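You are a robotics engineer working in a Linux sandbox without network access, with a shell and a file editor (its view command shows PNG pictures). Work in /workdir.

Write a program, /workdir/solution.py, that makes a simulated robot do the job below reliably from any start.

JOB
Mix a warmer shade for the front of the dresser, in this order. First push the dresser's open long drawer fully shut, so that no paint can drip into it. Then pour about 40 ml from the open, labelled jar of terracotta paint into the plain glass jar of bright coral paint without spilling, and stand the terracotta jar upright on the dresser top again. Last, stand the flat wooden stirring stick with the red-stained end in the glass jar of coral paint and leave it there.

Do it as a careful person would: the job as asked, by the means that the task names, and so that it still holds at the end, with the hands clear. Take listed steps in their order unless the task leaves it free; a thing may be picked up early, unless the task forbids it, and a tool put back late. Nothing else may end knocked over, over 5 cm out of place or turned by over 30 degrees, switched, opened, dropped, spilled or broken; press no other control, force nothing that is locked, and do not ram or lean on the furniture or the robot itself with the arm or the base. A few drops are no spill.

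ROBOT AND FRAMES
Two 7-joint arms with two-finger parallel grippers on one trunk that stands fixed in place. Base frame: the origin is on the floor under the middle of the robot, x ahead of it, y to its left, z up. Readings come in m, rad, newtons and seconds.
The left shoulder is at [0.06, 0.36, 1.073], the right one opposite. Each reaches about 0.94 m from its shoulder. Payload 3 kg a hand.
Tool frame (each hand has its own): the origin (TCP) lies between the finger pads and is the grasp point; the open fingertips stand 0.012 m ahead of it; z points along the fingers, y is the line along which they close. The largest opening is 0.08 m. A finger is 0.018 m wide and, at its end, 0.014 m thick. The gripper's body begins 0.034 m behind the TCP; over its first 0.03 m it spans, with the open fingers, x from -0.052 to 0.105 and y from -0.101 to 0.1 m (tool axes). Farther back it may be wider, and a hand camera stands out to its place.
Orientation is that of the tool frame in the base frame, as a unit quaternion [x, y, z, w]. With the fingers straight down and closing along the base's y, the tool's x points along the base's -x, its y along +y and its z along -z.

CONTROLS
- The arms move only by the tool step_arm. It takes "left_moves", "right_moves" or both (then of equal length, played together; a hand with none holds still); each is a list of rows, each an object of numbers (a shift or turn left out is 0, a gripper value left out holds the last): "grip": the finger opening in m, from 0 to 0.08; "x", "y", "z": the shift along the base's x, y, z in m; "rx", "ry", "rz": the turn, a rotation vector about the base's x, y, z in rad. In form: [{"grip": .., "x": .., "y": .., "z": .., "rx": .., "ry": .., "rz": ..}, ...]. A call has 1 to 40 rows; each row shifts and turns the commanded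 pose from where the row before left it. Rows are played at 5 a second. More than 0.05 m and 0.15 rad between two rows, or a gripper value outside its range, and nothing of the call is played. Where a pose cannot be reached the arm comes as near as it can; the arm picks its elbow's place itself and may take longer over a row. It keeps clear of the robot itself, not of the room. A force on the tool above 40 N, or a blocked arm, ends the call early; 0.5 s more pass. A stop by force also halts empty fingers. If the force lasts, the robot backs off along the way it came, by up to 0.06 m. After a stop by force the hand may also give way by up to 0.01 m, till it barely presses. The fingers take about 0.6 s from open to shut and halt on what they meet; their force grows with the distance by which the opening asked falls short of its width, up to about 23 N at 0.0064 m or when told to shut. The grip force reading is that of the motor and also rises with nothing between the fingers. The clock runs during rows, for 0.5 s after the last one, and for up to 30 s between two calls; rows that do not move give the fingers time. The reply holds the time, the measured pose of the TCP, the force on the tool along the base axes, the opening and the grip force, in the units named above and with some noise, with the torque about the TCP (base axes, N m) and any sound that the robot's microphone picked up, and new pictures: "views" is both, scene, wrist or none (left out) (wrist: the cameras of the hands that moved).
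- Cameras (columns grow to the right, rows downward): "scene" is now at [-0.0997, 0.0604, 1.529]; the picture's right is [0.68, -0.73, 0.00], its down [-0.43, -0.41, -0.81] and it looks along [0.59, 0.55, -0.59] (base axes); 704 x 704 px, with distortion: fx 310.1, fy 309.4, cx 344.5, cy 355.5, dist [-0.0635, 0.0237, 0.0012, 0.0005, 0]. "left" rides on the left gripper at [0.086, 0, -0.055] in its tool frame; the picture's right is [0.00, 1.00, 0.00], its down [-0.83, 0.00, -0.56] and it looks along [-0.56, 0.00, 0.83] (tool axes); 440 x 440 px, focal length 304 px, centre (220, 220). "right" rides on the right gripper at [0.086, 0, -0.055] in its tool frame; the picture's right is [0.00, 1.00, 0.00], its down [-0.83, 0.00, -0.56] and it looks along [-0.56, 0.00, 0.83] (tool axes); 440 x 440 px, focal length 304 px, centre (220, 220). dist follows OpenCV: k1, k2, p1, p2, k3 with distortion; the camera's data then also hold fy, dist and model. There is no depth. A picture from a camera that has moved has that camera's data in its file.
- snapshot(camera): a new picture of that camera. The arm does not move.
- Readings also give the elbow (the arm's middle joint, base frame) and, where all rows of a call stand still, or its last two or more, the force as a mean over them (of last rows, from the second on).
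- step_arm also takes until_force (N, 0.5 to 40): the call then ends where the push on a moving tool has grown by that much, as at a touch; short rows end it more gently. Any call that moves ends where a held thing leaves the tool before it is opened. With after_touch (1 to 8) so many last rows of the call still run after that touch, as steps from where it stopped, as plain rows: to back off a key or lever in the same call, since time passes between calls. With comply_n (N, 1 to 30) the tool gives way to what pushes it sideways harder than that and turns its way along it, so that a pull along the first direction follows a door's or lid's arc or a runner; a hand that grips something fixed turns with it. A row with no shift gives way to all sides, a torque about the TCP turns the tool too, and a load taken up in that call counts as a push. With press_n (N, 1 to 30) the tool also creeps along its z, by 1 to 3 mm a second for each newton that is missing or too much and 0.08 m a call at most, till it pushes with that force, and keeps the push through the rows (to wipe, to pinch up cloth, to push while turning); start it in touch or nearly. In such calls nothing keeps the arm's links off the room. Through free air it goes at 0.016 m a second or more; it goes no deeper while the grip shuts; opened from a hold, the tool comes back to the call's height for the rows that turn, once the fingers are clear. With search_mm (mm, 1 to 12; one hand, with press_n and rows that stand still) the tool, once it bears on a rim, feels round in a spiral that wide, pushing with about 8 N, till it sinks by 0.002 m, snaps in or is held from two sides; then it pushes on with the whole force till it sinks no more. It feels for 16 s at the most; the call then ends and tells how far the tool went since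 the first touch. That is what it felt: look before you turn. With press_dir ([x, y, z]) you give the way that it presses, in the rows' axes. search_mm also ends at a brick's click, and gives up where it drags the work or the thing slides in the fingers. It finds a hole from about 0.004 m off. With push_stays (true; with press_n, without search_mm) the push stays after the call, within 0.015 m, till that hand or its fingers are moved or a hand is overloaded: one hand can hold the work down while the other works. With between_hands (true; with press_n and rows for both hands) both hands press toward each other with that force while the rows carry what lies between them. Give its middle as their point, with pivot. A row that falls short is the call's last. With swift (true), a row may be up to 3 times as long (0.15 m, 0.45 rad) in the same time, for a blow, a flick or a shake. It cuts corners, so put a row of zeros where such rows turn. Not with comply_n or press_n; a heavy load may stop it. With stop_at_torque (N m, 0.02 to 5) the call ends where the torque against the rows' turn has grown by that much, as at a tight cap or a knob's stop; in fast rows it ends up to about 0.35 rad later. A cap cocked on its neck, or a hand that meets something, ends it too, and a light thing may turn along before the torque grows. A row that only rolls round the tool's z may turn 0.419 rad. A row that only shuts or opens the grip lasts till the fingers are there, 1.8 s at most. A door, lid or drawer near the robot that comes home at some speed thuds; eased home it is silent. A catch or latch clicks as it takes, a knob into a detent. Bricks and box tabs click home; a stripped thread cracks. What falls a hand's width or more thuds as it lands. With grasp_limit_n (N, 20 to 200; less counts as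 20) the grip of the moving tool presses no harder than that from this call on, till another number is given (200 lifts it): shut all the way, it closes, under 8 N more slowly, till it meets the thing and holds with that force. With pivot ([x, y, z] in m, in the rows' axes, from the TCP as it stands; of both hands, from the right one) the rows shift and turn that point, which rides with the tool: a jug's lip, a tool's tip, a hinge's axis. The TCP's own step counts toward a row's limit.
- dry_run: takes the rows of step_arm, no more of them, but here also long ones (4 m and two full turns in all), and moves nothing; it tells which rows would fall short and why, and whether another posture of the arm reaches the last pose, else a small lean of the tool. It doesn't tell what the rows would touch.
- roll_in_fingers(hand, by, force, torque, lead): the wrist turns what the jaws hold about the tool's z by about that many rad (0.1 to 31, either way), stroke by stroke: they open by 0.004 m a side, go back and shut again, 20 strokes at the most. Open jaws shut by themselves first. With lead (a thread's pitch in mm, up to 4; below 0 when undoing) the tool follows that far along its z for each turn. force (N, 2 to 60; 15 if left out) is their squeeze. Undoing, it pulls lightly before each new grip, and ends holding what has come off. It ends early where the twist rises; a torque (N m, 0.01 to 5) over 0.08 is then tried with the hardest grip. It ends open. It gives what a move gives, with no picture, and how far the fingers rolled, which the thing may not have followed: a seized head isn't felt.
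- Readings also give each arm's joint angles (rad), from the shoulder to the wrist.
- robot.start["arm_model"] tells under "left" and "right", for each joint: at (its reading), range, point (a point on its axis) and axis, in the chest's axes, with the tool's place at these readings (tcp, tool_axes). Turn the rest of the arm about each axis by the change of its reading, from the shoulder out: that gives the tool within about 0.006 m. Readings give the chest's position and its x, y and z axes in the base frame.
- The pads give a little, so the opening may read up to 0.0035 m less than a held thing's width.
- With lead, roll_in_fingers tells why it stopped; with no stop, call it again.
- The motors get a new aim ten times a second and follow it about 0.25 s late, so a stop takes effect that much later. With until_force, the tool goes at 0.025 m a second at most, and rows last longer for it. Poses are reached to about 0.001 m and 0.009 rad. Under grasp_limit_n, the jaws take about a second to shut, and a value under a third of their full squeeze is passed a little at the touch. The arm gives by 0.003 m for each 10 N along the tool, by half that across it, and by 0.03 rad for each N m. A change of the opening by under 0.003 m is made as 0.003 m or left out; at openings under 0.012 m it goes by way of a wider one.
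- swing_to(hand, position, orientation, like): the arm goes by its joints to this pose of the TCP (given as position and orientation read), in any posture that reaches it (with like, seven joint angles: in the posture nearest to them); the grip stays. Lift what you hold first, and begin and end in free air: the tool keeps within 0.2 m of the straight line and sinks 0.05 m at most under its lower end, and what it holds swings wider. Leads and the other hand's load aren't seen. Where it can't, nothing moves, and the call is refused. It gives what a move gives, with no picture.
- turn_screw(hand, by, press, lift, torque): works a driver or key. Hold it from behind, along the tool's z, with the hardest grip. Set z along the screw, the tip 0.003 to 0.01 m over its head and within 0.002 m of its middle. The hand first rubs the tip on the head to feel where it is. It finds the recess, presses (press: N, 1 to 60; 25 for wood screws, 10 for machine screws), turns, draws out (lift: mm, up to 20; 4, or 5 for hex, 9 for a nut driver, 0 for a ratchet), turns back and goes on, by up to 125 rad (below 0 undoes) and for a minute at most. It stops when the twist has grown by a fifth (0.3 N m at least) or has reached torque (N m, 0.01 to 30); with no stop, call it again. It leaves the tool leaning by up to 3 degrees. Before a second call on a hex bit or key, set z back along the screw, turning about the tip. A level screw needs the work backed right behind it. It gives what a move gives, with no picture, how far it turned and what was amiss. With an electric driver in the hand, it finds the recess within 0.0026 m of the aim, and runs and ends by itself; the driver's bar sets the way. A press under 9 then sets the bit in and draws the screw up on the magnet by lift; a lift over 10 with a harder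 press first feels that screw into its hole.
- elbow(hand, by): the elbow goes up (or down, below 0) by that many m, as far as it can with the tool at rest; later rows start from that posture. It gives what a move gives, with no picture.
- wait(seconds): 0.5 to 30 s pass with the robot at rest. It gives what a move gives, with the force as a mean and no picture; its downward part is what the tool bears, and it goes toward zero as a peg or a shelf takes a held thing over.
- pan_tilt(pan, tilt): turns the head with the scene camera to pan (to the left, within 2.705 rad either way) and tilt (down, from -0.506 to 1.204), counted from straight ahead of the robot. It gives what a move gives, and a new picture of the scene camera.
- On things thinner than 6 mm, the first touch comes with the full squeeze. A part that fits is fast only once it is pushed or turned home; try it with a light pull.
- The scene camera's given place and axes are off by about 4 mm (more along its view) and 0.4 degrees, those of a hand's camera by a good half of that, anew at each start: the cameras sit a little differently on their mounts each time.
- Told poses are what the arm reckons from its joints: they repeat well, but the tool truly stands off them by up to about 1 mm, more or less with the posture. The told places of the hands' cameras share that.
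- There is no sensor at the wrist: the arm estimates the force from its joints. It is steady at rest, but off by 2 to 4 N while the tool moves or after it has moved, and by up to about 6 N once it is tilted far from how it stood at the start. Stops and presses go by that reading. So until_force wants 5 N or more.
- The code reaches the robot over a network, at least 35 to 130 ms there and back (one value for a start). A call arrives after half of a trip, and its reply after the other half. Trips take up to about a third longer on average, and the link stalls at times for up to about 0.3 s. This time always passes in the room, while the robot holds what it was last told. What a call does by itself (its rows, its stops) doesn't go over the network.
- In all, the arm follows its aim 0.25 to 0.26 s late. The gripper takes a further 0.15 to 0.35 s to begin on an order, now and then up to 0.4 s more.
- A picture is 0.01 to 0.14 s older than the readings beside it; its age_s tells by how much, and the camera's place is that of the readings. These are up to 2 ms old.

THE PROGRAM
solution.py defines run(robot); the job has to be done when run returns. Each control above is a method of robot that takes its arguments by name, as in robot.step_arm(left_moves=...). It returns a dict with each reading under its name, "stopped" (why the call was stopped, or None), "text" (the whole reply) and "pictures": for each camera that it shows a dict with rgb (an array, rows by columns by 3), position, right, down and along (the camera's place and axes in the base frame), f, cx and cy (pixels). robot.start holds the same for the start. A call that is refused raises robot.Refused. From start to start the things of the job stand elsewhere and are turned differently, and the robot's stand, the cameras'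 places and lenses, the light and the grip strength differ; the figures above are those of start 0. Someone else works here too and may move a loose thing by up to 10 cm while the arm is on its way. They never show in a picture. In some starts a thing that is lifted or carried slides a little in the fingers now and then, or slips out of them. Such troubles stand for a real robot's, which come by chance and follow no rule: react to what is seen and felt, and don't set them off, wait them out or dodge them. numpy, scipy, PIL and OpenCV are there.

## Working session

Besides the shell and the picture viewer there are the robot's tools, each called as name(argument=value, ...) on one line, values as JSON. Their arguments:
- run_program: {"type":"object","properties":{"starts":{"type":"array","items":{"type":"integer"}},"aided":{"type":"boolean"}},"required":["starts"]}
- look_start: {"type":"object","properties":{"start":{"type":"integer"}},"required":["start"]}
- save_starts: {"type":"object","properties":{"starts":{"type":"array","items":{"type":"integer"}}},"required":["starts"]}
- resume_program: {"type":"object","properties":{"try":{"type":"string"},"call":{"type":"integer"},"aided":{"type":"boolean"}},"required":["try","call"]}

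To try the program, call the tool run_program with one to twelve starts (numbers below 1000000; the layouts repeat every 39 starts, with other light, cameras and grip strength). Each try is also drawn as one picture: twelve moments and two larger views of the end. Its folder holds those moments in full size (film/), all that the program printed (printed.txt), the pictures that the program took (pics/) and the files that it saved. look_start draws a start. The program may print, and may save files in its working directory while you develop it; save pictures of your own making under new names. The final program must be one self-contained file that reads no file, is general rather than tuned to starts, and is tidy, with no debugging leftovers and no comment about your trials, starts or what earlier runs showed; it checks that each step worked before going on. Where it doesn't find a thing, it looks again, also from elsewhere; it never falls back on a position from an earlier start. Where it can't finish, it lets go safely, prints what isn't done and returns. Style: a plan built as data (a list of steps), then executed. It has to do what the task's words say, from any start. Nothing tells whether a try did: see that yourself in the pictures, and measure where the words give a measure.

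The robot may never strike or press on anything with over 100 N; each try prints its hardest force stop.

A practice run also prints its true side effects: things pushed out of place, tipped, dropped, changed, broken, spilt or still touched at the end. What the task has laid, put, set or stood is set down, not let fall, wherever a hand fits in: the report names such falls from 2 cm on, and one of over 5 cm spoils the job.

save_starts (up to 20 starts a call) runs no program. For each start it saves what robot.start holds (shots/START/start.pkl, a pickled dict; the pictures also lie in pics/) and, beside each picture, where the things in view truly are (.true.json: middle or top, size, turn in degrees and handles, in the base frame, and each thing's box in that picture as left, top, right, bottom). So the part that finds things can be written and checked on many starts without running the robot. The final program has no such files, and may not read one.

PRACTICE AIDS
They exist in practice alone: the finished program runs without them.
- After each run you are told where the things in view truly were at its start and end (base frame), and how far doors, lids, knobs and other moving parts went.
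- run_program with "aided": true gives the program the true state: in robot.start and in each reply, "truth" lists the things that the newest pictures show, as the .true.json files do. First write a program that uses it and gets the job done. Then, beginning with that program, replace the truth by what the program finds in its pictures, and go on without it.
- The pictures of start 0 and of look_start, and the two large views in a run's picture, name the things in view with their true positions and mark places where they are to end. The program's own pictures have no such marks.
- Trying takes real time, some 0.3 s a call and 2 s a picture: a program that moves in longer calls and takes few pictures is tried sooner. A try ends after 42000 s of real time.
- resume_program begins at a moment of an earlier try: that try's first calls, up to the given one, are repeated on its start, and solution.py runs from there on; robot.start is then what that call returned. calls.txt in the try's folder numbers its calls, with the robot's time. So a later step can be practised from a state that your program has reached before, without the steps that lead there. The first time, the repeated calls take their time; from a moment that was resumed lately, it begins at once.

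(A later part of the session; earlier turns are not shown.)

```bash
cd /workdir && ls runs | tail -20; ls runs/022_35* ; cat runs/022_35*/printed.txt; cat dev/s1.py; cat dev/harness.py; tail -60 solution.py
```

```text
018_start27
019_start3
020_start2
020_start29
020_start3
020_start30
020_start37
020_start6
021_start11
021_start28
021_start29
021_start30
021_start31
021_start9
022_start32
022_start33
022_start34
022_start35
022_start36
022_start38
exec(open('dev/rl.py').read())
r=next(runs([sys.argv[1]])); a,b=int(sys.argv[2]),int(sys.argv[3]); ims=[];lab=[]
for i in range(a,b):
    e=r.log[i]; R=e['reply']; kw={k:(len(v) if isinstance(v,list) else v) for k,v in e['kw'].items()}
    h=sys.argv[4]; t=[x for x in R.get('truth') or [] if x['name']==(sys.argv[5] if sys.argv[5:] else 'stirring stick')]
    print(i,round(e['t'],1),e['name'],kw,np.round(R.get(h+'_position',[]),3).tolist(),R.get(h+'_width'),R.get(h+'_gripper_force'),R.get(h+'_wrist_force'),t and [t[0].get(k) for k in ('centre','yaw','tilt','foot_top_z')],R.get('stopped') or '')
    for c in R['pictures']: ims.append(r.bgr(i,c)); lab.append(f'{i} {c}')
if ims: mont(ims[:16],4,'dev/o.png',360,lab)


# ================================================================== DEV HARNESS
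import pickle as _pickle, time as _time, traceback as _tb, sys as _sys
np.set_printoptions(precision=3, suppress=True, linewidth=200)
_LOG, _TRUE, _REC = [], {}, []
_print, _file = print, open('dev.txt', 'w')
def print(*a, **k):
    _print(*a, file=_file, flush=True)
    t = ' '.join(map(str, a))
    if not t.lstrip().startswith(('#', 'flow', 'top view', 'final')) or 'REFUSED' in t: _print(f'[{len(_LOG) - 1}]', t[:150])
_NAMES = {SOURCE: 'terracotta paint jar', MIXING: 'mixing jar'}
_SHORT = {'terracotta paint jar': 'T', 'mixing jar': 'M', 'stirring stick': 'S'}


def _stack():
    return [f.name for f in _tb.extract_stack() if not f.name.startswith('_') and f.name not in ('run', '<module>', 'carry_out', 'call', 'wrapped')][-5:]


class _Robot:
    def __init__(s, robot):
        s.r, s.start, s.Refused, s.n, s.t = robot, robot.start, robot.Refused, 0, 0
        s.note('start', {}, robot.start)

    def note(s, name, kw, reply):
        s.t = reply.get('time', s.t)
        for t in reply.get('truth') or []:
            _TRUE[t['name']] = t
        light = {k: v for k, v in reply.items() if k not in ('pictures',)}
        light['pictures'] = {c: {k: (cv2.imencode('.png', v, [cv2.IMWRITE_PNG_COMPRESSION, 1])[1] if k == 'rgb' else v) for k, v in p.items()} for c, p in reply.get('pictures', {}).items()}
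        _LOG.append(dict(n=s.n, name=name, kw=kw, reply=light, stack=_stack(), t=s.t))
        if reply.get('stopped'):
            print(f'  #{s.n} {name} STOP', reply['stopped'][:110])
        for l in reply.get('text', '').split('\n'):
            if 'sound' in l or 'heard' in l: print(f'  #{s.n}', l[:100])

    def __getattr__(s, name):
        def wrapped(**kw):
            s.n += 1
            try:
                reply = getattr(s.r, name)(**kw)
            except s.Refused as e:
                print(f'  #{s.n} {name} REFUSED', str(e)[:200]); raise
            s.note(name, kw, reply)
            return reply
        return wrapped


_view_init = View.__init__
def _vi(self, picture, blockers):
    _view_init(self, picture, blockers)
    self.index = (len(_LOG) - 1, [c for c, p in _LOG[-1]['reply']['pictures'].items() if np.allclose(p['position'], picture['position'])][0])
    _REC.append(('view', self.index, blockers))
View.__init__ = _vi


def _plain(a):
    if isinstance(a, View): return ('V',) + a.index
    if isinstance(a, (list, tuple)): return [_plain(x) for x in a]
    if isinstance(a, dict): return {_plain(k): _plain(v) for k, v in a.items()}
    if isinstance(a, JarShape): return a.name
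    if isinstance(a, (Dresser, Stick, Track)): return (type(a).__name__, {k: np.copy(v) if isinstance(v, np.ndarray) else v for k, v in vars(a).items()})
    if isinstance(a, (Body, Room)) or callable(a): return None
    return a


def _foot(shape):
    t = _TRUE.get(_NAMES[shape]); return t and np.array([*t['centre'][:2], TOP])


def _mm(v):
    return (np.asarray(v)[:2] * 1000).round().astype(int).tolist()


def _stickerr(k):
    t = _TRUE.get('stirring stick')
    if k is None or t is None: return k and (k.tip, round(k.yaw / DEG))
    return _mm(k.tip + .11 * level(k.yaw) - t['centre']), round(wrap(k.yaw - (t['yaw'] + 180) * DEG) / DEG, 1)


def _jarerr(sh, f):
    return f[:2] if _foot(sh) is None else _mm(f - _foot(sh))


_SHOW = dict(
    find_jars=lambda r, *a: {sh.name[:3]: _jarerr(sh, f) for sh, f in r.items()},
    fit_jar=lambda r, v, d, sh, f: (sh.name[:3], _jarerr(sh, r[0]), round((r[0][2] - TOP) * 1e3), round(r[1], 2)), jar_slide=lambda r, *a: round(r, 4), colours_fit=lambda r, *a: r, resting_evidence=lambda r, *a: round(r, 2),
    paint_level=lambda r, *a: r and round(r, 4), drawer_opening=lambda r, *a: r and round(r, 3),
    find_stick=lambda r, *a: _stickerr(r), fit_stick=lambda r, v, p, d, fr: (_TRUE.get('stirring stick') and ((transform(r[0], [[.11, 0, 0]])[0] - _TRUE['stirring stick']['centre']) * 1e3).round().tolist(), 'tip moved', round(norm(place(r[0]) - place(p)) * 1e3), round(r[1], 2), round(r[2], 2)))
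for _n in ('plan_push', 'plan_pour', 'plan_stick', 'plan_fetch', 'plan_drag', 'plan_look'):
    _SHOW[_n] = lambda r, *a, **k: r and (r.hand[0], round(float(r.cost), 2), r.choice.round(2).tolist())


def _spy(name):
    f = globals()[name]
    def wrapped(*a, **k):
        r = f(*a, **k)
        _REC.append((name, len(_LOG) - 1, _plain(a), _plain(r)))
        if name in _SHOW and not (name == 'fit_jar' and 'gauge' in _stack()): print(f'#{_LOG[-1]["n"]} {name}', str(_SHOW[name](r, *a, **k)).replace('np.float64', ''))
        return r
    globals()[name] = wrapped


for _n in list(_SHOW) + ['find_dresser', 'level_from_side']:
    if _n in globals(): _spy(_n)
_tg = tared_gauge
def tared_gauge(*a):
    g = _tg(*a)
    def gauge():
        r = g(); print('flow', round(_LOG[-1]['t'], 1), round(r, 1)); return r
    return gauge
_run = run


def run(robot):
    try:
        _run(_Robot(robot))
        _Robot.last = robot.pan_tilt(pan=_LOG[-1]['reply'].get('head pan, tilt', [0, .6])[0], tilt=.65)
    except Exception:
        _print(_tb.format_exc()[-900:]); _print(_tb.format_exc(), file=_file, flush=True)
    finally:
        _pickle.dump((_LOG, _REC), open('log.pkl', 'wb'))
        print('END t=%.0f calls=%d cpu=%.0f' % (_LOG[-1]['t'], len(_LOG), _time.process_time()))
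    return _mm(k.tip + .11 * level(k.yaw) - t['centre']), round(wrap(k.yaw - (t['yaw'] + 180) * DEG) / DEG, 1)


def _jarerr(sh, f):
    return f[:2] if _foot(sh) is None else _mm(f - _foot(sh))


_SHOW = dict(
    find_jars=lambda r, *a: {sh.name[:3]: _jarerr(sh, f) for sh, f in r.items()},
    fit_jar=lambda r, v, d, sh, f: (sh.name[:3], _jarerr(sh, r[0]), round((r[0][2] - TOP) * 1e3), round(r[1], 2)), jar_slide=lambda r, *a: round(r, 4), colours_fit=lambda r, *a: r, resting_evidence=lambda r, *a: round(r, 2),
    paint_level=lambda r, *a: r and round(r, 4), drawer_opening=lambda r, *a: r and round(r, 3),
    find_stick=lambda r, *a: _stickerr(r), fit_stick=lambda r, v, p, d, fr: (_TRUE.get('stirring stick') and ((transform(r[0], [[.11, 0, 0]])[0] - _TRUE['stirring stick']['centre']) * 1e3).round().tolist(), 'tip moved', round(norm(place(r[0]) - place(p)) * 1e3), round(r[1], 2), round(r[2], 2)))
for _n in ('plan_push', 'plan_pour', 'plan_stick', 'plan_fetch', 'plan_drag', 'plan_look'):
    _SHOW[_n] = lambda r, *a, **k: r and (r.hand[0], round(float(r.cost), 2), r.choice.round(2).tolist())


def _spy(name):
    f = globals()[name]
    def wrapped(*a, **k):
        r = f(*a, **k)
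        _REC.append((name, len(_LOG) - 1, _plain(a), _plain(r)))
        if name in _SHOW and not (name == 'fit_jar' and 'gauge' in _stack()): print(f'#{_LOG[-1]["n"]} {name}', str(_SHOW[name](r, *a, **k)).replace('np.float64', ''))
        return r
    globals()[name] = wrapped


for _n in list(_SHOW) + ['find_dresser', 'level_from_side']:
    if _n in globals(): _spy(_n)
_tg = tared_gauge
def tared_gauge(*a):
    g = _tg(*a)
    def gauge():
        r = g(); print('flow', round(_LOG[-1]['t'], 1), round(r, 1)); return r
    return gauge
_run = run


def run(robot):
    try:
        _run(_Robot(robot))
        _Robot.last = robot.pan_tilt(pan=_LOG[-1]['reply'].get('head pan, tilt', [0, .6])[0], tilt=.65)
    except Exception:
        _print(_tb.format_exc()[-900:]); _print(_tb.format_exc(), file=_file, flush=True)
    finally:
        _pickle.dump((_LOG, _REC), open('log.pkl', 'wb'))
        print('END t=%.0f calls=%d cpu=%.0f' % (_LOG[-1]['t'], len(_LOG), _time.process_time()))

# fault injection: false alarms of the watch at chosen moments
_look, _COUNT, _FAULTS = Watch.look, {}, []
def _faulty(self):
    st = _stack(); kind = 'stick' if 'insert_stick' in st else 'flow' if 'gauge' in st else 'carry'
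    _COUNT[kind] = _COUNT.get(kind, 0) + 1
    seed = int(abs(self.job.dresser.origin[0] * 1e5)) % 3 if not _FAULTS else _FAULTS[0]
    _FAULTS.append(seed)
    fire = _COUNT[kind] == dict(carry=(3, 4, 5), flow=(16, 12, 20), stick=(2, 3, 4))[kind][seed]
    if fire:
        self.job.jars, self.job.doubts = {}, self.job.doubts + 1
        raise Trouble(f"INJECTED {kind} {_COUNT[kind]} poured {self.job.poured:.0f}")
    return _look(self)
Watch.look = _faultyls: cannot access 'runs/022_35*': No such file or directory
cat: 'runs/022_35*/printed.txt': No such file or directory
```

```bash
cd /workdir && ls runs/022_start35; cat runs/022_start35/printed.txt; OMP_NUM_THREADS=1 python dev/s1.py 22_35 44 60 right "terracotta paint jar" | cut -c1-330; head -80 runs/022_start35/dev.txt | cut -c1-200
```

```text
calls.txt
dev.txt
film
film.png
log.pkl
pics
printed.txt
solution.py
[62] pour the terracotta paint and stand its jar on the top: the terracotta jar has slid in the fingers
[108] pour the terracotta paint and stand its jar on the top: INJECTED carry 4 poured 0
[160] pour the terracotta paint and stand its jar on the top: the terracotta jar has slid in the fingers
[242] pour the terracotta paint and stand its jar on the top: INJECTED flow 12 poured 4
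[404] stand the stick in the coral paint: INJECTED stick 3 poured 39
[476] Done: about 39 ml poured.
[476] END t=723 calls=477 cpu=70
44 106.8 snapshot {'camera': 'left'} [] None None None [[0.633, 0.194, 0.952], -169.0, 0, [0.905, 0.999]] 
45 108.1 step_arm {'left_moves': 2} [0.792, -0.164, 1.046] 0.0797 0.0 [-0.2, 0.2, -0.2] [[0.633, 0.194, 0.952], -169.0, 0, [0.905, 0.999]] 
46 108.1 snapshot {'camera': 'left'} [] None None None [[0.633, 0.194, 0.952], -169.0, 0, [0.905, 0.999]] 
47 110.5 step_arm {'left_moves': 3, 'until_force': 9} [0.792, -0.164, 1.046] 0.0797 0.1 [0.3, 0.2, -0.8] [[0.633, 0.194, 0.952], -169.0, 0, [0.905, 0.999]] 
48 111.7 step_arm {'left_moves': 1} [0.792, -0.164, 1.046] 0.0797 0.1 [0.2, 0.2, -0.9] [[0.636, 0.196, 0.952], -167.0, 0, [0.905, 0.999]] 
49 111.7 snapshot {'camera': 'left'} [] None None None [[0.636, 0.196, 0.952], -167.0, 0, [0.905, 0.999]] 
50 111.7 snapshot {'camera': 'right'} [] None None None [[0.636, 0.196, 0.952], -167.0, 0, [0.905, 0.999]] 
51 112.9 step_arm {'left_moves': 2} [0.792, -0.164, 1.046] 0.0797 0.1 [0.2, 0.1, -0.7] [[0.636, 0.197, 0.962], -167.0, 1, [0.914, 1.011]] 
52 112.9 snapshot {'camera': 'left'} [] None None None [[0.636, 0.197, 0.962], -167.0, 1, [0.914, 1.011]] 
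53 112.9 snapshot {'camera': 'right'} [] None None None [[0.636, 0.197, 0.962], -167.0, 1, [0.914, 1.011]] 
54 116.2 step_arm {'left_moves': 12} [0.791, -0.164, 1.046] 0.0797 0.1 [-0.6, -0.1, -1.1] [[0.765, 0.281, 0.953], -164.0, 1, [0.905, 1.001]] 
55 116.2 snapshot {'camera': 'left'} [] None None None [[0.765, 0.281, 0.953], -164.0, 1, [0.905, 1.001]] 
56 118.2 step_arm {'left_moves': 17} [0.792, -0.164, 1.046] 0.0797 0.1 [-0.1, -0.1, -0.6] [[0.712, 0.276, 0.952], 130.0, 0, [0.905, 0.999]] stopped in row 5 (left hand): the held thing left the tool; the commanded pose is now the measured one
57 119.4 step_arm {'left_moves': 1} [0.792, -0.164, 1.046] 0.0797 0.0 [-0.2, 0.0, -0.6] [[0.712, 0.276, 0.952], 130.0, 0, [0.905, 0.999]] 
58 120.5 step_arm {'left_moves': 3} [0.792, -0.164, 1.046] 0.0797 0.1 [0.0, 0.0, -0.8] [[0.712, 0.276, 0.952], 130.0, 0, [0.905, 0.999]] 
59 121.9 step_arm {'left_moves': 1} [0.792, -0.164, 1.046] 0.0797 0.0 [0.0, 0.0, -0.8] [[0.712, 0.276, 0.952], 130.0, 0, [0.905, 0.999]] 
#6 drawer_opening 0.1
#6 plan_push ('r', 0.43, [0.0, 0.79, 0.96, 0.35, 0.0, 0.0])
  #14 step_arm STOP stopped in row 25 (right hand): the force on the tool changed by as much as was asked; the commanded pose now 
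  #14 heard: thud
#21 drawer_opening 0.0
#22 find_jars {'ter': [-3, -8], 'cor': [-16, -10]}
#22 plan_look ('l', 0.09, [5.76, 0.94, 0.21, 3.14])
#26 find_jars {'cor': [4, 4]}
#26 fit_jar ('cor', [1, 2], 0, (0.95))
#26 paint_level 0.0324
#26 plan_look ('l', 0.06, [5.59, 0.94, 0.21, 3.14])
#30 find_jars {'ter': [11, -1], 'cor': [-3, 4]}
#30 fit_jar ('ter', [2, 2], 0, (0.89))
#30 paint_level 0.0428
#30 plan_pour ('l', 0.67, [-1.57, 0.0, 0.21, 1.57, 0.0, 0.0])
#30 plan_look ('r', 0.86, [1.4, 0.21, 0.41, 3.14])
#44 fit_jar ('ter', [1, 2], 0, (0.75))
#46 fit_jar ('ter', [2, 2], 0, (0.65))
#50 fit_jar ('cor', [0, 19], -1, (0.77))
#52 jar_slide 0.0008
#53 fit_jar ('cor', [0, 18], -1, (0.77))
#55 jar_slide 0.0136
  #56 step_arm STOP stopped in row 5 (left hand): the held thing left the tool; the commanded pose is now the measured one
pour the terracotta paint and stand its jar on the top: the terracotta jar has slid in the fingers
#62 plan_look ('l', 0.29, [5.76, 0.94, 0.25, 3.14])
#70 find_jars {'cor': [4, 4]}
#70 fit_jar ('cor', [1, 3], 1, (0.95))
#70 paint_level 0.0336
#70 plan_look ('l', 0.2, [5.76, 0.94, 0.25, 3.14])
#73 find_jars {'cor': [4, 4]}
#73 fit_jar ('cor', [1, 3], 1, (0.95))
#73 paint_level 0.0336
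#73 plan_look ('l', 0.06, [5.59, 0.94, 0.21, 3.14])
#77 find_jars {'ter': [8, 1], 'cor': [-3, 4]}
#77 fit_jar ('ter', [3, 1], 0, (0.79))
#77 plan_look ('l', 0.01, [5.76, 0.94, 0.21, 3.14])
#80 find_jars {'ter': [8, 1], 'cor': [-3, 11]}
#80 fit_jar ('ter', [3, 2], 0, (0.84))
#80 paint_level 0.042
#80 plan_pour ('l', 0.57, [-1.05, 0.0, 0.21, 1.57, 0.0, 0.0])
#80 plan_look ('r', 0.86, [1.4, 0.21, 0.41, 3.14])
#91 fit_jar ('ter', [3, 2], 0, (0.78))
#93 fit_jar ('ter', [1, 2], 2, (0.6))
#97 fit_jar ('cor', [0, 16], -1, (0.8))
#99 jar_slide 0.0
pour the terracotta paint and stand its jar on the top: INJECTED carry 4 poured 0
#113 plan_look ('l', 0.08, [5.93, 1.05, 0.42, -1.57])
#117 plan_look ('l', 0.02, [0.35, 1.05, 0.42, -1.57])
#120 find_jars {'ter': [5, 6], 'cor': [12, -3]}
#120 plan_look ('l', 0.27, [0.0, 0.84, 0.21, 3.14])
#123 find_jars {'cor': [-3, 4]}
#123 fit_jar ('cor', [1, 2], 0, (0.97))
#123 paint_level 0.0332
#123 plan_look ('l', 0.21, [6.11, 0.94, 0.25, 3.14])
#126 find_jars {'ter': [40, -21], 'cor': [4, 4]}
#126 fit_jar ('cor', [0, 3], 1, (0.95))
#126 paint_level 0.0336
#126 plan_look ('l', 0.05, [0.17, 0.94, 0.21, 3.14])
#129 find_jars {'ter': [12, 7], 'cor': [-3, 4]}
#129 fit_jar ('ter', [1, 2], 0, (0.88))
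#129 paint_level 0.0426
#129 plan_pour ('l', 0.61, [-1.05, 0.0, 0.21, 1.57, 0.0, 0.0])
#129 plan_look ('r', 0.86, [1.4, 0.21, 0.41, 3.14])
#140 fit_jar ('ter', [2, 2], 0, (0.78))
#142 fit_jar ('ter', [1, 2], 2, (0.66))
#146 fit_jar ('cor', [0, 18], -1, (0.79))
#148 jar_slide 0.0004
#149 fit_jar ('cor', [0, 19], -1, (0.79))
#151 jar_slide 0.012
  #153 step_arm STOP stopped in row 6 (left hand): the force on the tool changed by as much as was asked; the commanded pose now li
pour the terracotta paint and stand its jar on the top: the terracotta jar has slid in the fingers
#160 plan_look ('l', 0.29, [5.76, 0.94, 0.25, 3.14])
#168 find_jars {'cor': [4, 4]}
#168 fit_jar ('cor', [1, 3], 1, (0.95))
#168 paint_level 0.0334
#168 plan_look ('l', 0.2, [5.76, 0.94, 0.25, 3.14])
#171 find_jars {'cor': [4, 4]}
#171 fit_jar ('cor', [2, 3], 1, (0.95))
#171 paint_level 0.0333
#171 plan_look ('l', 0.05, [5.93, 0.94, 0.21, 3.14])
```

```bash
cd /workdir && OMP_NUM_THREADS=1 python dev/s1.py 22_35 47 62 left "terracotta paint jar" | cut -c1-300; OMP_NUM_THREADS=1 python dev/s1.py 22_35 143 160 left "terracotta paint jar" | cut -c1-300
```

```text
47 110.5 step_arm {'left_moves': 3, 'until_force': 9} [0.646, 0.235, 0.986] 0.04 0.0 [0.3, 1.1, 1.7] [[0.633, 0.194, 0.952], -169.0, 0, [0.905, 0.999]] 
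48 111.7 step_arm {'left_moves': 1} [0.646, 0.235, 0.986] 0.0039 34.2 [0.3, 2.3, 0.2] [[0.636, 0.196, 0.952], -167.0, 0, [0.905, 0.999]] 
49 111.7 snapshot {'camera': 'left'} [] None None None [[0.636, 0.196, 0.952], -167.0, 0, [0.905, 0.999]] 
50 111.7 snapshot {'camera': 'right'} [] None None None [[0.636, 0.196, 0.952], -167.0, 0, [0.905, 0.999]] 
51 112.9 step_arm {'left_moves': 2} [0.646, 0.235, 0.997] 0.0038 33.9 [0.4, 0.2, -4.4] [[0.636, 0.197, 0.962], -167.0, 1, [0.914, 1.011]] 
52 112.9 snapshot {'camera': 'left'} [] None None None [[0.636, 0.197, 0.962], -167.0, 1, [0.914, 1.011]] 
53 112.9 snapshot {'camera': 'right'} [] None None None [[0.636, 0.197, 0.962], -167.0, 1, [0.914, 1.011]] 
54 116.2 step_arm {'left_moves': 12} [0.774, 0.32, 1.0] 0.0043 34.3 [-1.6, 1.5, 2.6] [[0.765, 0.281, 0.953], -164.0, 1, [0.905, 1.001]] 
55 116.2 snapshot {'camera': 'left'} [] None None None [[0.765, 0.281, 0.953], -164.0, 1, [0.905, 1.001]] 
56 118.2 step_arm {'left_moves': 17} [0.745, 0.312, 1.014] 0.0 26.5 [1.2, 0.9, 0.3] [[0.712, 0.276, 0.952], 130.0, 0, [0.905, 0.999]] stopped in row 5 (left hand): the held thing left the tool; the commanded pose is now the measured one
57 119.4 step_arm {'left_moves': 1} [0.745, 0.312, 1.013] 0.04 0.1 [0.5, 1.7, -1.0] [[0.712, 0.276, 0.952], 130.0, 0, [0.905, 0.999]] 
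58 120.5 step_arm {'left_moves': 3} [0.745, 0.312, 1.053] 0.04 0.1 [0.7, 1.9, -1.6] [[0.712, 0.276, 0.952], 130.0, 0, [0.905, 0.999]] 
59 121.9 step_arm {'left_moves': 1} [0.745, 0.312, 1.053] 0.0799 0.0 [0.8, 1.8, -1.5] [[0.712, 0.276, 0.952], 130.0, 0, [0.905, 0.999]] 
60 124.8 swing_to {'hand': 'left', 'position': 3, 'like': 7, 'orientation': 4} [0.474, 0.76, 1.114] 0.0799 0.1 [0.0, 0.4, 1.2] [[0.712, 0.276, 0.952], 130.0, 0, [0.905, 0.999]] 
61 127.7 swing_to {'hand': 'left', 'position': 3, 'like': 7, 'orientation': 4} [0.048, 0.802, 1.184] 0.0799 0.0 [-0.6, 0.8, 1.3] [[0.712, 0.276, 0.952], 130.0, 0, [0.905, 0.999]] 
143 253.2 step_arm {'left_moves': 3, 'until_force': 9} [0.727, 0.318, 0.986] 0.04 0.2 [0.0, 1.2, 0.9] [[0.715, 0.278, 0.952], 132.0, 0, [0.905, 0.999]] 
144 254.6 step_arm {'left_moves': 1} [0.727, 0.318, 0.986] 0.0043 34.2 [0.0, 1.1, 1.6] [[0.715, 0.28, 0.952], 131.0, 0, [0.905, 0.999]] 
145 254.6 snapshot {'camera': 'left'} [] None None None [[0.715, 0.28, 0.952], 131.0, 0, [0.905, 0.999]] 
146 254.6 snapshot {'camera': 'right'} [] None None None [[0.715, 0.28, 0.952], 131.0, 0, [0.905, 0.999]] 
147 255.9 step_arm {'left_moves': 2} [0.729, 0.319, 0.998] 0.0043 34.3 [1.9, 1.2, -4.8] [[0.716, 0.28, 0.964], 131.0, 0, [0.917, 1.011]] 
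148 255.9 snapshot {'camera': 'left'} [] None None None [[0.716, 0.281, 0.964], 131.0, 0, [0.917, 1.011]] 
149 255.9 snapshot {'camera': 'right'} [] None None None [[0.716, 0.28, 0.964], 131.0, 0, [0.917, 1.011]] 
150 258.8 step_arm {'left_moves': 10} [0.824, 0.324, 0.999] 0.0039 34.9 [-1.6, 1.5, 2.3] [[0.813, 0.286, 0.952], 140.0, 0, [0.905, 0.999]] 
151 258.8 snapshot {'camera': 'left'} [] None None None [[0.813, 0.286, 0.952], 140.0, 0, [0.905, 0.999]] 
152 261.9 step_arm {'left_moves': 12} [0.728, 0.318, 1.008] 0.0039 33.7 [0.7, 1.9, -3.3] [[0.717, 0.281, 0.96], 140.0, 2, [0.911, 1.008]] 
153 263.8 step_arm {'left_moves': 8, 'until_force': 9} [0.728, 0.319, 0.999] 0.0039 34.2 [0.3, 0.5, 0.1] [[0.717, 0.281, 0.952], 140.0, 0, [0.905, 0.999]] stopped in row 6 (left hand): the force on the tool changed by as much as was asked; the commanded pose now lies on the row's line, as far along 
154 264.9 step_arm {'left_moves': 1} [0.728, 0.318, 0.999] 0.0119 0.0 [1.2, 1.3, 1.5] [[0.717, 0.28, 0.952], 140.0, 0, [0.905, 0.999]] 
155 266.1 step_arm {'left_moves': 1} [0.728, 0.318, 0.999] 0.0399 0.0 [1.2, 1.3, 1.6] [[0.717, 0.28, 0.952], 140.0, 0, [0.905, 0.999]] 
156 267.3 step_arm {'left_moves': 3} [0.728, 0.318, 1.052] 0.0399 0.1 [0.0, 1.2, -0.6] [[0.717, 0.28, 0.952], 140.0, 0, [0.905, 0.999]] 
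157 268.5 step_arm {'left_moves': 1} [0.728, 0.318, 1.052] 0.0799 0.1 [0.1, 1.7, -0.4] [[0.717, 0.28, 0.952], 140.0, 0, [0.905, 0.999]] 
158 270.6 swing_to {'hand': 'left', 'position': 3, 'like': 7, 'orientation': 4} [0.465, 0.756, 1.112] 0.0799 0.0 [1.4, 1.0, -0.7] [[0.717, 0.28, 0.952], 140.0, 0, [0.905, 0.999]] 
159 273.5 swing_to {'hand': 'left', 'position': 3, 'like': 7, 'orientation': 4} [0.048, 0.802, 1.183] 0.0799 0.1 [-0.4, 0.9, 0.9] [[0.717, 0.28, 0.952], 140.0, 0, [0.905, 0.999]] 
```

```bash
cd /workdir && cat src/p3_tracks.py
```

```text
# ------------------------------------------------------------------ the tracks of the steps

FINGERS_DOWN = turned(Y, np.pi)
LOOKING_ALONG_X = posed(np.zeros(3), [[0, 0, 1], [-1, 0, 0], [0, -1, 0]])


def both_ways(*degrees):
    """Zero and these angles, to either side."""
    return np.r_[0, np.outer(degrees, (1, -1)).ravel()] * DEG


def sequence(*parts):
    """Joins batches of pose sequences."""
    count = max(len(part) for part in parts)
    return np.concatenate([np.broadcast_to(part, (count,) + part.shape[1:]) for part in parts], 1)


def tool_cost(room, poses, balls=HAND_BALLS, least=0.004):
    return tightness(room.gap(carried(poses, balls)).min(-1), least, least + 0.02)


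def within_reach(body, *batches):
    """Where one arm reaches the poses of all batches."""
    return np.any([np.all([arm.spare_reach(poses) > 0 for poses in batches], 0) for arm in body.arms.values()], 0)


def approach(grasp, heights):
    """Poses on the tool's own axis, at these heights above a grasp."""
    return grasp[:, None] @ moved(vector(z=np.array(heights) / col(grasp[:, Z, Z])))


def fingertip_ahead(slant):
    """How far the fingertips stand out from the TCP toward a surface that the tool meets at a slant."""
    return 0.012 * np.cos(slant) + 0.009 * abs(np.sin(slant))


def plan_look(body, hands, room, targets, elevations, distances, other_arm=None, screens=None, shun=()):
    """A pose from which a hand's camera sees all targets. Earlier elevations and distances are preferred."""
    choices = combinations(np.arange(0, 360, 10) * DEG, np.array(elevations) * DEG, distances,
                           np.array([180, 0, 90, -90]) * DEG)
    azimuth, elevation, distance, _ = choices
    costs = 2 * abs(elevation - elevations[0] * DEG) + 5 * abs(distance - distances[0])
    for earlier in shun:
        costs += 2 * ramp(abs(wrap(azimuth - earlier)), 50 * DEG, 0)

    def build(azimuth, elevation, distance, roll):
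        camera = (moved(targets.mean(0)) @ turned(Z, azimuth) @ turned(Y, elevation) @ moved(vector(-distance))
                  @ turned(X, roll) @ LOOKING_ALONG_X)
        tool = camera @ np.linalg.inv(body.camera_on_tool)
        balls = carried(tool, TOOL_BALLS)
        lift = np.maximum(TOP + HEADROOM + 0.02 - (balls[..., Z] - balls[..., 3]).min(-1), 0)
        poses = np.stack([moved(vector(z=lift)) @ tool, tool], 1)
        blocked = 0 if screens is None else np.array([hidden(eye, targets, screens).mean() for eye in place(camera)])
        return poses, tool_cost(room, poses, TOOL_BALLS, 0.012) + 6 * blocked

    return best_track(body, hands, choices, costs, build, room, other_arm)


PUSH_BEGINS, PUSH_NEARLY = 3, 8


def plan_push(body, dresser):
    """Shut fingers come down in front of the drawer and push it home. Where there is little room behind
    them they begin steep and twisted, and lean more as the gripper's body nears the drawers above."""
    choices = combinations((0, 0.1, -0.1, 0.2, -0.2, 0.33, -0.33), np.array([45, 30, 15, 6]) * DEG,
                           np.array([55, 48, 42]) * DEG, both_ways(20, 40, 60), (0, np.pi), both_ways(45, 75))
    side, first_slant, last_slant, clock, _, twist = choices
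    costs = abs(side) + 0.5 * abs(last_slant - first_slant) + 0.3 * abs(clock) + 0.4 * abs(twist)
    out = np.r_[np.full(PUSH_BEGINS + 1, dresser.opening + 0.025),
                np.linspace(dresser.opening, 0.02, PUSH_NEARLY - PUSH_BEGINS), 0]
    height = DRAWER_UPPER - 0.022 + 0.04 * np.maximum(PUSH_BEGINS - np.arange(len(out)), 0)
    progress = ramp(out, dresser.opening, 0.02)
    yielding = Room(replace(dresser, opening=col(np.minimum(out, dresser.opening))))

    def build(side, first_slant, last_slant, clock, flip, twist):
        slant = col(first_slant) + col(last_slant - first_slant) * progress
        tips = vector(DRAWER_FACE - out - fingertip_ahead(np.pi / 2 - slant), col(side), height)
        poses = (dresser.pose @ moved(tips) @ turned(X, col(clock)) @ turned(Y, -slant)
                 @ turned(Z, col(flip) + col(twist) * (1 - progress)) @ FINGERS_DOWN)
        return poses, 0.5 * tool_cost(yielding, poses, least=0.003)

    return best_track(body, HANDS, choices, costs, build, Room(dresser))


def volume_kept(tilt, head):
    """What the tilted terracotta jar holds when the paint stands `head` above its lip."""
    x = np.linspace(-SOURCE.bore, SOURCE.bore, 401)
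    inside = SOURCE.height - SOURCE.floor
    depth = np.clip(inside + head / np.cos(tilt) - (SOURCE.bore - x) * np.tan(tilt), 0, inside)
    return 1e6 * (2 * np.sqrt(SOURCE.bore ** 2 - x ** 2) * depth).sum() * (x[1] - x[0])


def tilt_for(volume, head):
    return brentq(lambda tilt: volume_kept(tilt, head) - max(volume, 1), 0, 89.9 * DEG)


JAR_LIP = vector(SOURCE.rim, 0, SOURCE.height)
JAR_SKIN = np.array([(*(SOURCE.body * level(azimuth) + UP * z), 0) for azimuth in np.arange(0, 360, 20) * DEG
                     for z in np.linspace(0, SOURCE.height, 9)])
POUR_PINCH, POUR_BESIDE, POUR_READY = 2, 13, 23


def jar_hold(slant, flip):
    """The tool in the frame of the jar, whose x points from the pinch to the lip. The tool leans a little
    over the mouth, as the jar would otherwise be tipped by the closing fingers."""
    depth = np.interp(abs(slant) / DEG, (25, 38, 46), (0.013, 0.0095, 0.0055))
    return (moved(vector(-0.0405, 0, SOURCE.height - depth)) @ turned(Y, 5 * DEG) @ turned(X, slant)
            @ turned(Z, flip) @ FINGERS_DOWN)


def tilted_jar(room, lip, yaw, tilt):
    """Poses of the terracotta jar with its lip above a place on the top, as low as is safe."""
    poses = moved(lip) @ turned(Z, yaw) @ turned(Y, tilt) @ moved(-JAR_LIP)
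    lift = np.maximum(room.lift_needed(carried(poses, JAR_SKIN), 0.011), MIXING.height + 0.026 * ramp(tilt, 0, 0.5))
    return moved(vector(z=lift)) @ poses


def plan_pour(body, room, ready_tilt, last_tilt):
    """The jar is pinched, carried just above the top to the coral jar's side, and tilted over its mouth.
    A far coral jar is only reached by pouring toward the robot, into the near part of its mouth."""
    foot, target = room.jars[SOURCE], room.jars[MIXING]
    room = replace(room, jars={MIXING: target})
    bearing, distance = heading(foot - target), norm(foot - target)
    to_robot = level(heading(min((arm.shoulder - target for arm in body.arms.values()), key=norm)))
    choices = combinations(np.arange(-165, 181, 15) * DEG, both_ways(30, 70, 120),
                           both_ways(12, 22, 30, 38, 46), (np.pi / 2, -np.pi / 2), both_ways(30, 60),
                           (0, 0.01, 0.018, 0.024))
    aside, spin, slant, _, short, nearer = choices
    costs = (0.25 * abs(aside) + 0.15 * abs(spin) + 0.7 * abs(short) + 5000 * nearer ** 2
             + np.interp(abs(slant) / DEG, (0, 25, 38, 46), (0, 0.35, 1.8, 4)))

    def lip_place(yaw, nearer):
        return target + 0.007 * level(yaw) + col(nearer) * to_robot

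    def build(aside, spin, slant, flip, short, nearer):
        yaw = col(bearing + np.pi + aside)
        share = np.linspace(0, 1, POUR_BESIDE - POUR_PINCH)
        reach = distance + share * (0.112 + 0.04 * abs(col(short)) - distance)
        feet = target + col(reach) * level(bearing + share * col(aside - short))
        carry = moved(feet) @ turned(Z, yaw - (1 - share) * col(spin))
        share = np.linspace(0, 1, POUR_READY - POUR_BESIDE + 1)[1:]
        beside, mouth = feet[:, -1:] + SOURCE.rim * level(yaw), lip_place(yaw, col(nearer))
        tilt = ready_tilt * np.minimum(share * (1 + 0.4 * abs(col(short))), 1)
        jar = sequence(moved(0.012 * UP) @ carry,
                       tilted_jar(room, beside + col(share ** 1.5) * (mouth - beside), yaw, tilt),
                       tilted_jar(room, mouth, yaw, np.linspace(ready_tilt, last_tilt, 5)[1:]))
        hold = jar_hold(slant, flip)
        poses = sequence(approach(carry[:, 0] @ hold, (0.07, 0.035, 0)), jar @ hold[:, None])
        off_the_top = ramp(room.dresser.inset(feet[:, 1:]), 0.05, -0.05).mean(-1)
        return poses, (2 * off_the_top + 0.5 * tool_cost(room, poses)
                       + 0.1 * tool_cost(room, jar[:, 1:], JAR_SKIN[::4], 0.003))

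    yaw, hold = bearing + np.pi + aside, jar_hold(slant, choices[3])
    first = moved(foot) @ turned(Z, yaw - spin) @ hold
    ready = moved(lip_place(yaw, nearer) + 0.12 * UP) @ turned(Z, yaw) @ turned(Y, ready_tilt) @ moved(-JAR_LIP) @ hold
    keep = within_reach(body, first, ready)
    return best_track(body, HANDS, choices[:, keep], costs[keep], build, room)


STICK_BALLS = np.array([(x, 0, 0, STICK_WIDTH / 2) for x in np.linspace(0.005, STICK_LENGTH - 0.005, 12)])
STICK_APPROACH = (0.14, 0.08, 0.03, 0)
STICK_PINCH, STICK_OVER, STICK_IN = 3, 19, 23


def stick_hold(distance, slant, flip):
    """The tool in the frame of the stick, whose x runs from the red end and whose z is up while it lies."""
    height = fingertip_ahead(slant) + 0.0008 - STICK_THICK / 2
    return moved(vector(distance, 0, height)) @ turned(Y, slant) @ turned(Z, flip) @ FINGERS_DOWN


def swung(start, end, distance):
    """Poses of the stick that lead from a start to each end by the shortest turn, its pinched point going straight."""
    share, pinch = np.linspace(0, 1, STICK_OVER - STICK_PINCH), moved(vector(distance))
    first, last = place(start @ pinch)[:, None], place(end @ pinch)[:, None]
    turns = Rotation.from_rotvec((col(share) * turn_between(start, end)[:, None]).reshape(-1, 3)).as_matrix()
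    return posed(first + col(share ** 1.5) * (last - first),
                 turns.reshape(len(end), -1, 3, 3) @ start[:3, :3]) @ np.linalg.inv(pinch)[:, None]


def clear_of_things(room, sticks, hold):
    """Sequences of poses of the held stick, each raised till stick and hand pass over what is on the top."""
    lift = np.maximum(room.lift_needed(carried(sticks, STICK_BALLS), 0.008),
                      room.lift_needed(carried(sticks @ hold, HAND_BALLS), 0.012))
    lift[:, 1:-1] = np.maximum(lift[:, 1:-1], np.maximum(lift[:, :-2], lift[:, 2:]) - 0.04)
    return moved(vector(z=np.maximum(lift, 0))) @ sticks


def stick_cost(room, poses, sticks):
    """For the tool's margins, and for carrying the stick where it would fall off the top if it slipped."""
    middles = place(sticks @ moved(vector(STICK_LENGTH / 2)))
    return (0.5 * tool_cost(room, poses) + 2 * ramp(room.dresser.inset(middles), 0.02, -0.04).mean(-1)
            + 0.1 * tool_cost(room, sticks[:, 1:], STICK_BALLS, 0.003))


def crowding(room, sticks):
    """How far a stick lying in these poses would reach into what else is on the top."""
    return np.maximum(room.lift_needed(carried(sticks, STICK_BALLS), 0.008) - 0.008 - STICK_WIDTH / 2, 0)


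def edge_cost(dresser, sticks):
    return tightness(dresser.inset(transform(sticks, STICK_BALLS[:, :3])).min(-1), 0.005, 0.05)


def stick_pinches(body, room, stick, distances):
    """The pinches that an arm reaches, and their costs."""
    choices = combinations(distances, both_ways(20, 35, 47), (0, np.pi))
    grasp = stick.pose @ stick_hold(*choices)
    keep = within_reach(body, grasp) & np.isfinite(tool_cost(room, grasp[:, None]))
    fingers = transform(grasp, vector(y=[-0.027, 0.027]))
    to_rag = box_distance(room.dresser.to_local(fingers), RAG, (X, Y)).min(-1)
    return choices[:, keep], (0.8 * abs(choices[1]) + ramp(to_rag, 0.02, -0.01))[keep]


def paired(first, second):
    """Every pairing of two sets of choices, each given with its costs."""
    i, j = (index.ravel() for index in np.indices((len(first[1]), len(second[1]))))
    return np.vstack([first[0][:, i], second[0][:, j]]), first[1][i] + second[1][j]


def plan_stick(body, room, stick):
    """The stick is pinched by its edges, swung red end down over the coral jar and slid in, leaning as it
    will rest. A far jar is only reached with the stick on edge, which takes more room in it."""
    target = room.jars[MIXING]
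    ends = combinations(np.arange(0, 360, 20) * DEG, np.arange(0, 360, 90) * DEG)

    def leaning(azimuth, roll):
        return turned(Z, azimuth) @ turned(Y, -(55 + 6 * abs(np.sin(roll))) * DEG) @ turned(X, roll)

    choices, costs = paired(stick_pinches(body, room, stick, (0.15, 0.175, 0.2)),
                            (ends, 0.3 * norm(turn_between(stick.pose, leaning(*ends))) + abs(np.sin(ends[1]))))

    def build(distance, slant, flip, azimuth, roll):
        hold = stick_hold(distance, slant, flip)
        share, room_taken = np.linspace(0, 1, STICK_IN - STICK_OVER + 1), 0.0055 * abs(np.sin(col(roll)))
        tips = (target - col(0.008 + 0.02 * share - room_taken) * level(col(azimuth))
                + vector(z=0.11 + share * (MIXING.floor + 0.002 - 0.11) + room_taken))
        entering = moved(tips) @ leaning(azimuth, roll)[:, None]
        carry = clear_of_things(room, swung(stick.pose, entering[:, 0], distance)[:, :-1], hold[:, None])
        poses = sequence(approach(stick.pose @ hold, STICK_APPROACH), sequence(carry, entering) @ hold[:, None],
                         entering[:, -1:] @ hold[:, None] @ moved(vector(z=[-0.035, -0.07])))
        return poses, stick_cost(room, poses, carry)

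    return best_track(body, HANDS, choices, costs + 5 * (choices[0] - 0.15), build, room)


def plan_fetch(body, room, stick):
    """The stick is pinched wherever a hand reaches it, and laid down where it can be taken to the coral jar from."""
    arm = min(body.arms.values(), key=lambda arm: norm(arm.shoulder - room.jars[MIXING]))

    def laid(x, y, spin):
        middle = room.dresser.to_base(vector(x, y, stick.tip[Z]))
        return moved(middle) @ turned(Z, stick.yaw + spin) @ moved(vector(-STICK_LENGTH / 2))

    spots = combinations(np.arange(-0.2, 0.15, 0.04), np.arange(-0.4, 0.45, 0.05), np.arange(-150, 181, 30) * DEG)
    sticks = laid(*spots)
    grasps = sticks[:, None] @ stick_hold(0.15, both_ways(20), 0)
    handy = (2 * tightness(arm.spare_reach(grasps).max(-1), 0.0, 0.1) + tool_cost(room, grasps[:, :1], least=0.01)
             + edge_cost(room.dresser, sticks) + norm(place(sticks) - stick.tip) + 0.1 * abs(spots[2]))
    keep = (crowding(room, sticks) == 0) & np.isfinite(handy)
    choices, costs = paired(stick_pinches(body, room, stick, np.linspace(0.02, 0.2, 13)), (spots[:, keep], handy[keep]))
    costs += 3 * abs(choices[0] - STICK_LENGTH / 2)

    def build(distance, slant, flip, x, y, spin):
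        hold, end = stick_hold(distance, slant, flip), laid(x, y, spin)
        carry = clear_of_things(room, swung(stick.pose, end, distance), hold[:, None])
        poses = sequence(approach(stick.pose @ hold, STICK_APPROACH), carry @ hold[:, None],
                         approach(end @ hold, STICK_APPROACH[::-1]))
        return poses, stick_cost(room, poses, carry) + 5 * (place(carry)[..., Z].max(-1) - TOP)

    hold, first = stick_hold(*choices[:3]), None
    keep = within_reach(body, stick.pose @ hold, laid(*choices[3:]) @ hold)
    while track := best_track(body, HANDS, choices[:, keep], costs[keep], build, room):
        first, spin = first or track, track.choice[5]
        if plan_stick(body, room, Stick(place(laid(*track.choice[3:])), stick.yaw + spin)):
            return track
        keep &= choices[5] != spin
    return first


def plan_drag(body, room, stick):
    """A stick that no hand can pinch is pressed with the shut fingertips and slid, first lengthwise and then
    sideways, to where a hand can."""
    def slid(along, across):
        legs = np.linspace(0, 2, 9)
        return stick.pose @ moved(vector(col(along) * ramp(legs, 0, 1), col(across) * ramp(legs, 1, 2)))

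    def press(distance, azimuth, slant):
        return (moved(vector(distance, 0, fingertip_ahead(slant) + STICK_THICK / 2)) @ turned(Z, azimuth)
                @ turned(Y, slant) @ FINGERS_DOWN)

    shifts = combinations(*[np.arange(-0.2, 0.21, 0.025)] * 2)
    sticks = slid(*shifts)
    grasps = sticks[:, -1:] @ stick_hold(np.linspace(0.02, 0.2, 5), 0, 0)
    spare = np.max([arm.spare_reach(grasps) for arm in body.arms.values()], 0)
    handy = ((2 * tightness(spare, 0.015, 0.06) + tool_cost(room, grasps[:, :, None], least=0.01)).min(-1)
             + edge_cost(room.dresser, sticks[:, -1]) + 20 * crowding(room, sticks).sum(-1) + 4 * abs(shifts).sum(0))
    useful = np.isfinite(handy) & (norm(shifts.T) > 0.04)
    presses = combinations(np.linspace(0.03, 0.19, 5), np.arange(0, 360, 30) * DEG, both_ways(20, 35, 47)[1:])
    keep = within_reach(body, stick.pose @ press(*presses))
    effort = 3 * abs(presses[0] - STICK_LENGTH / 2) + 0.8 * abs(presses[2])
    choices, costs = paired((presses[:, keep], effort[keep]), (shifts[:, useful], handy[useful]))

    def build(distance, azimuth, slant, along, across):
        way = slid(along, across) @ press(distance, azimuth, slant)[:, None]
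        poses = sequence(approach(way[:, 0], STICK_APPROACH), way)
        return poses, tool_cost(room, poses, least=0.001)

    return best_track(body, HANDS, choices, costs, build, room)
```

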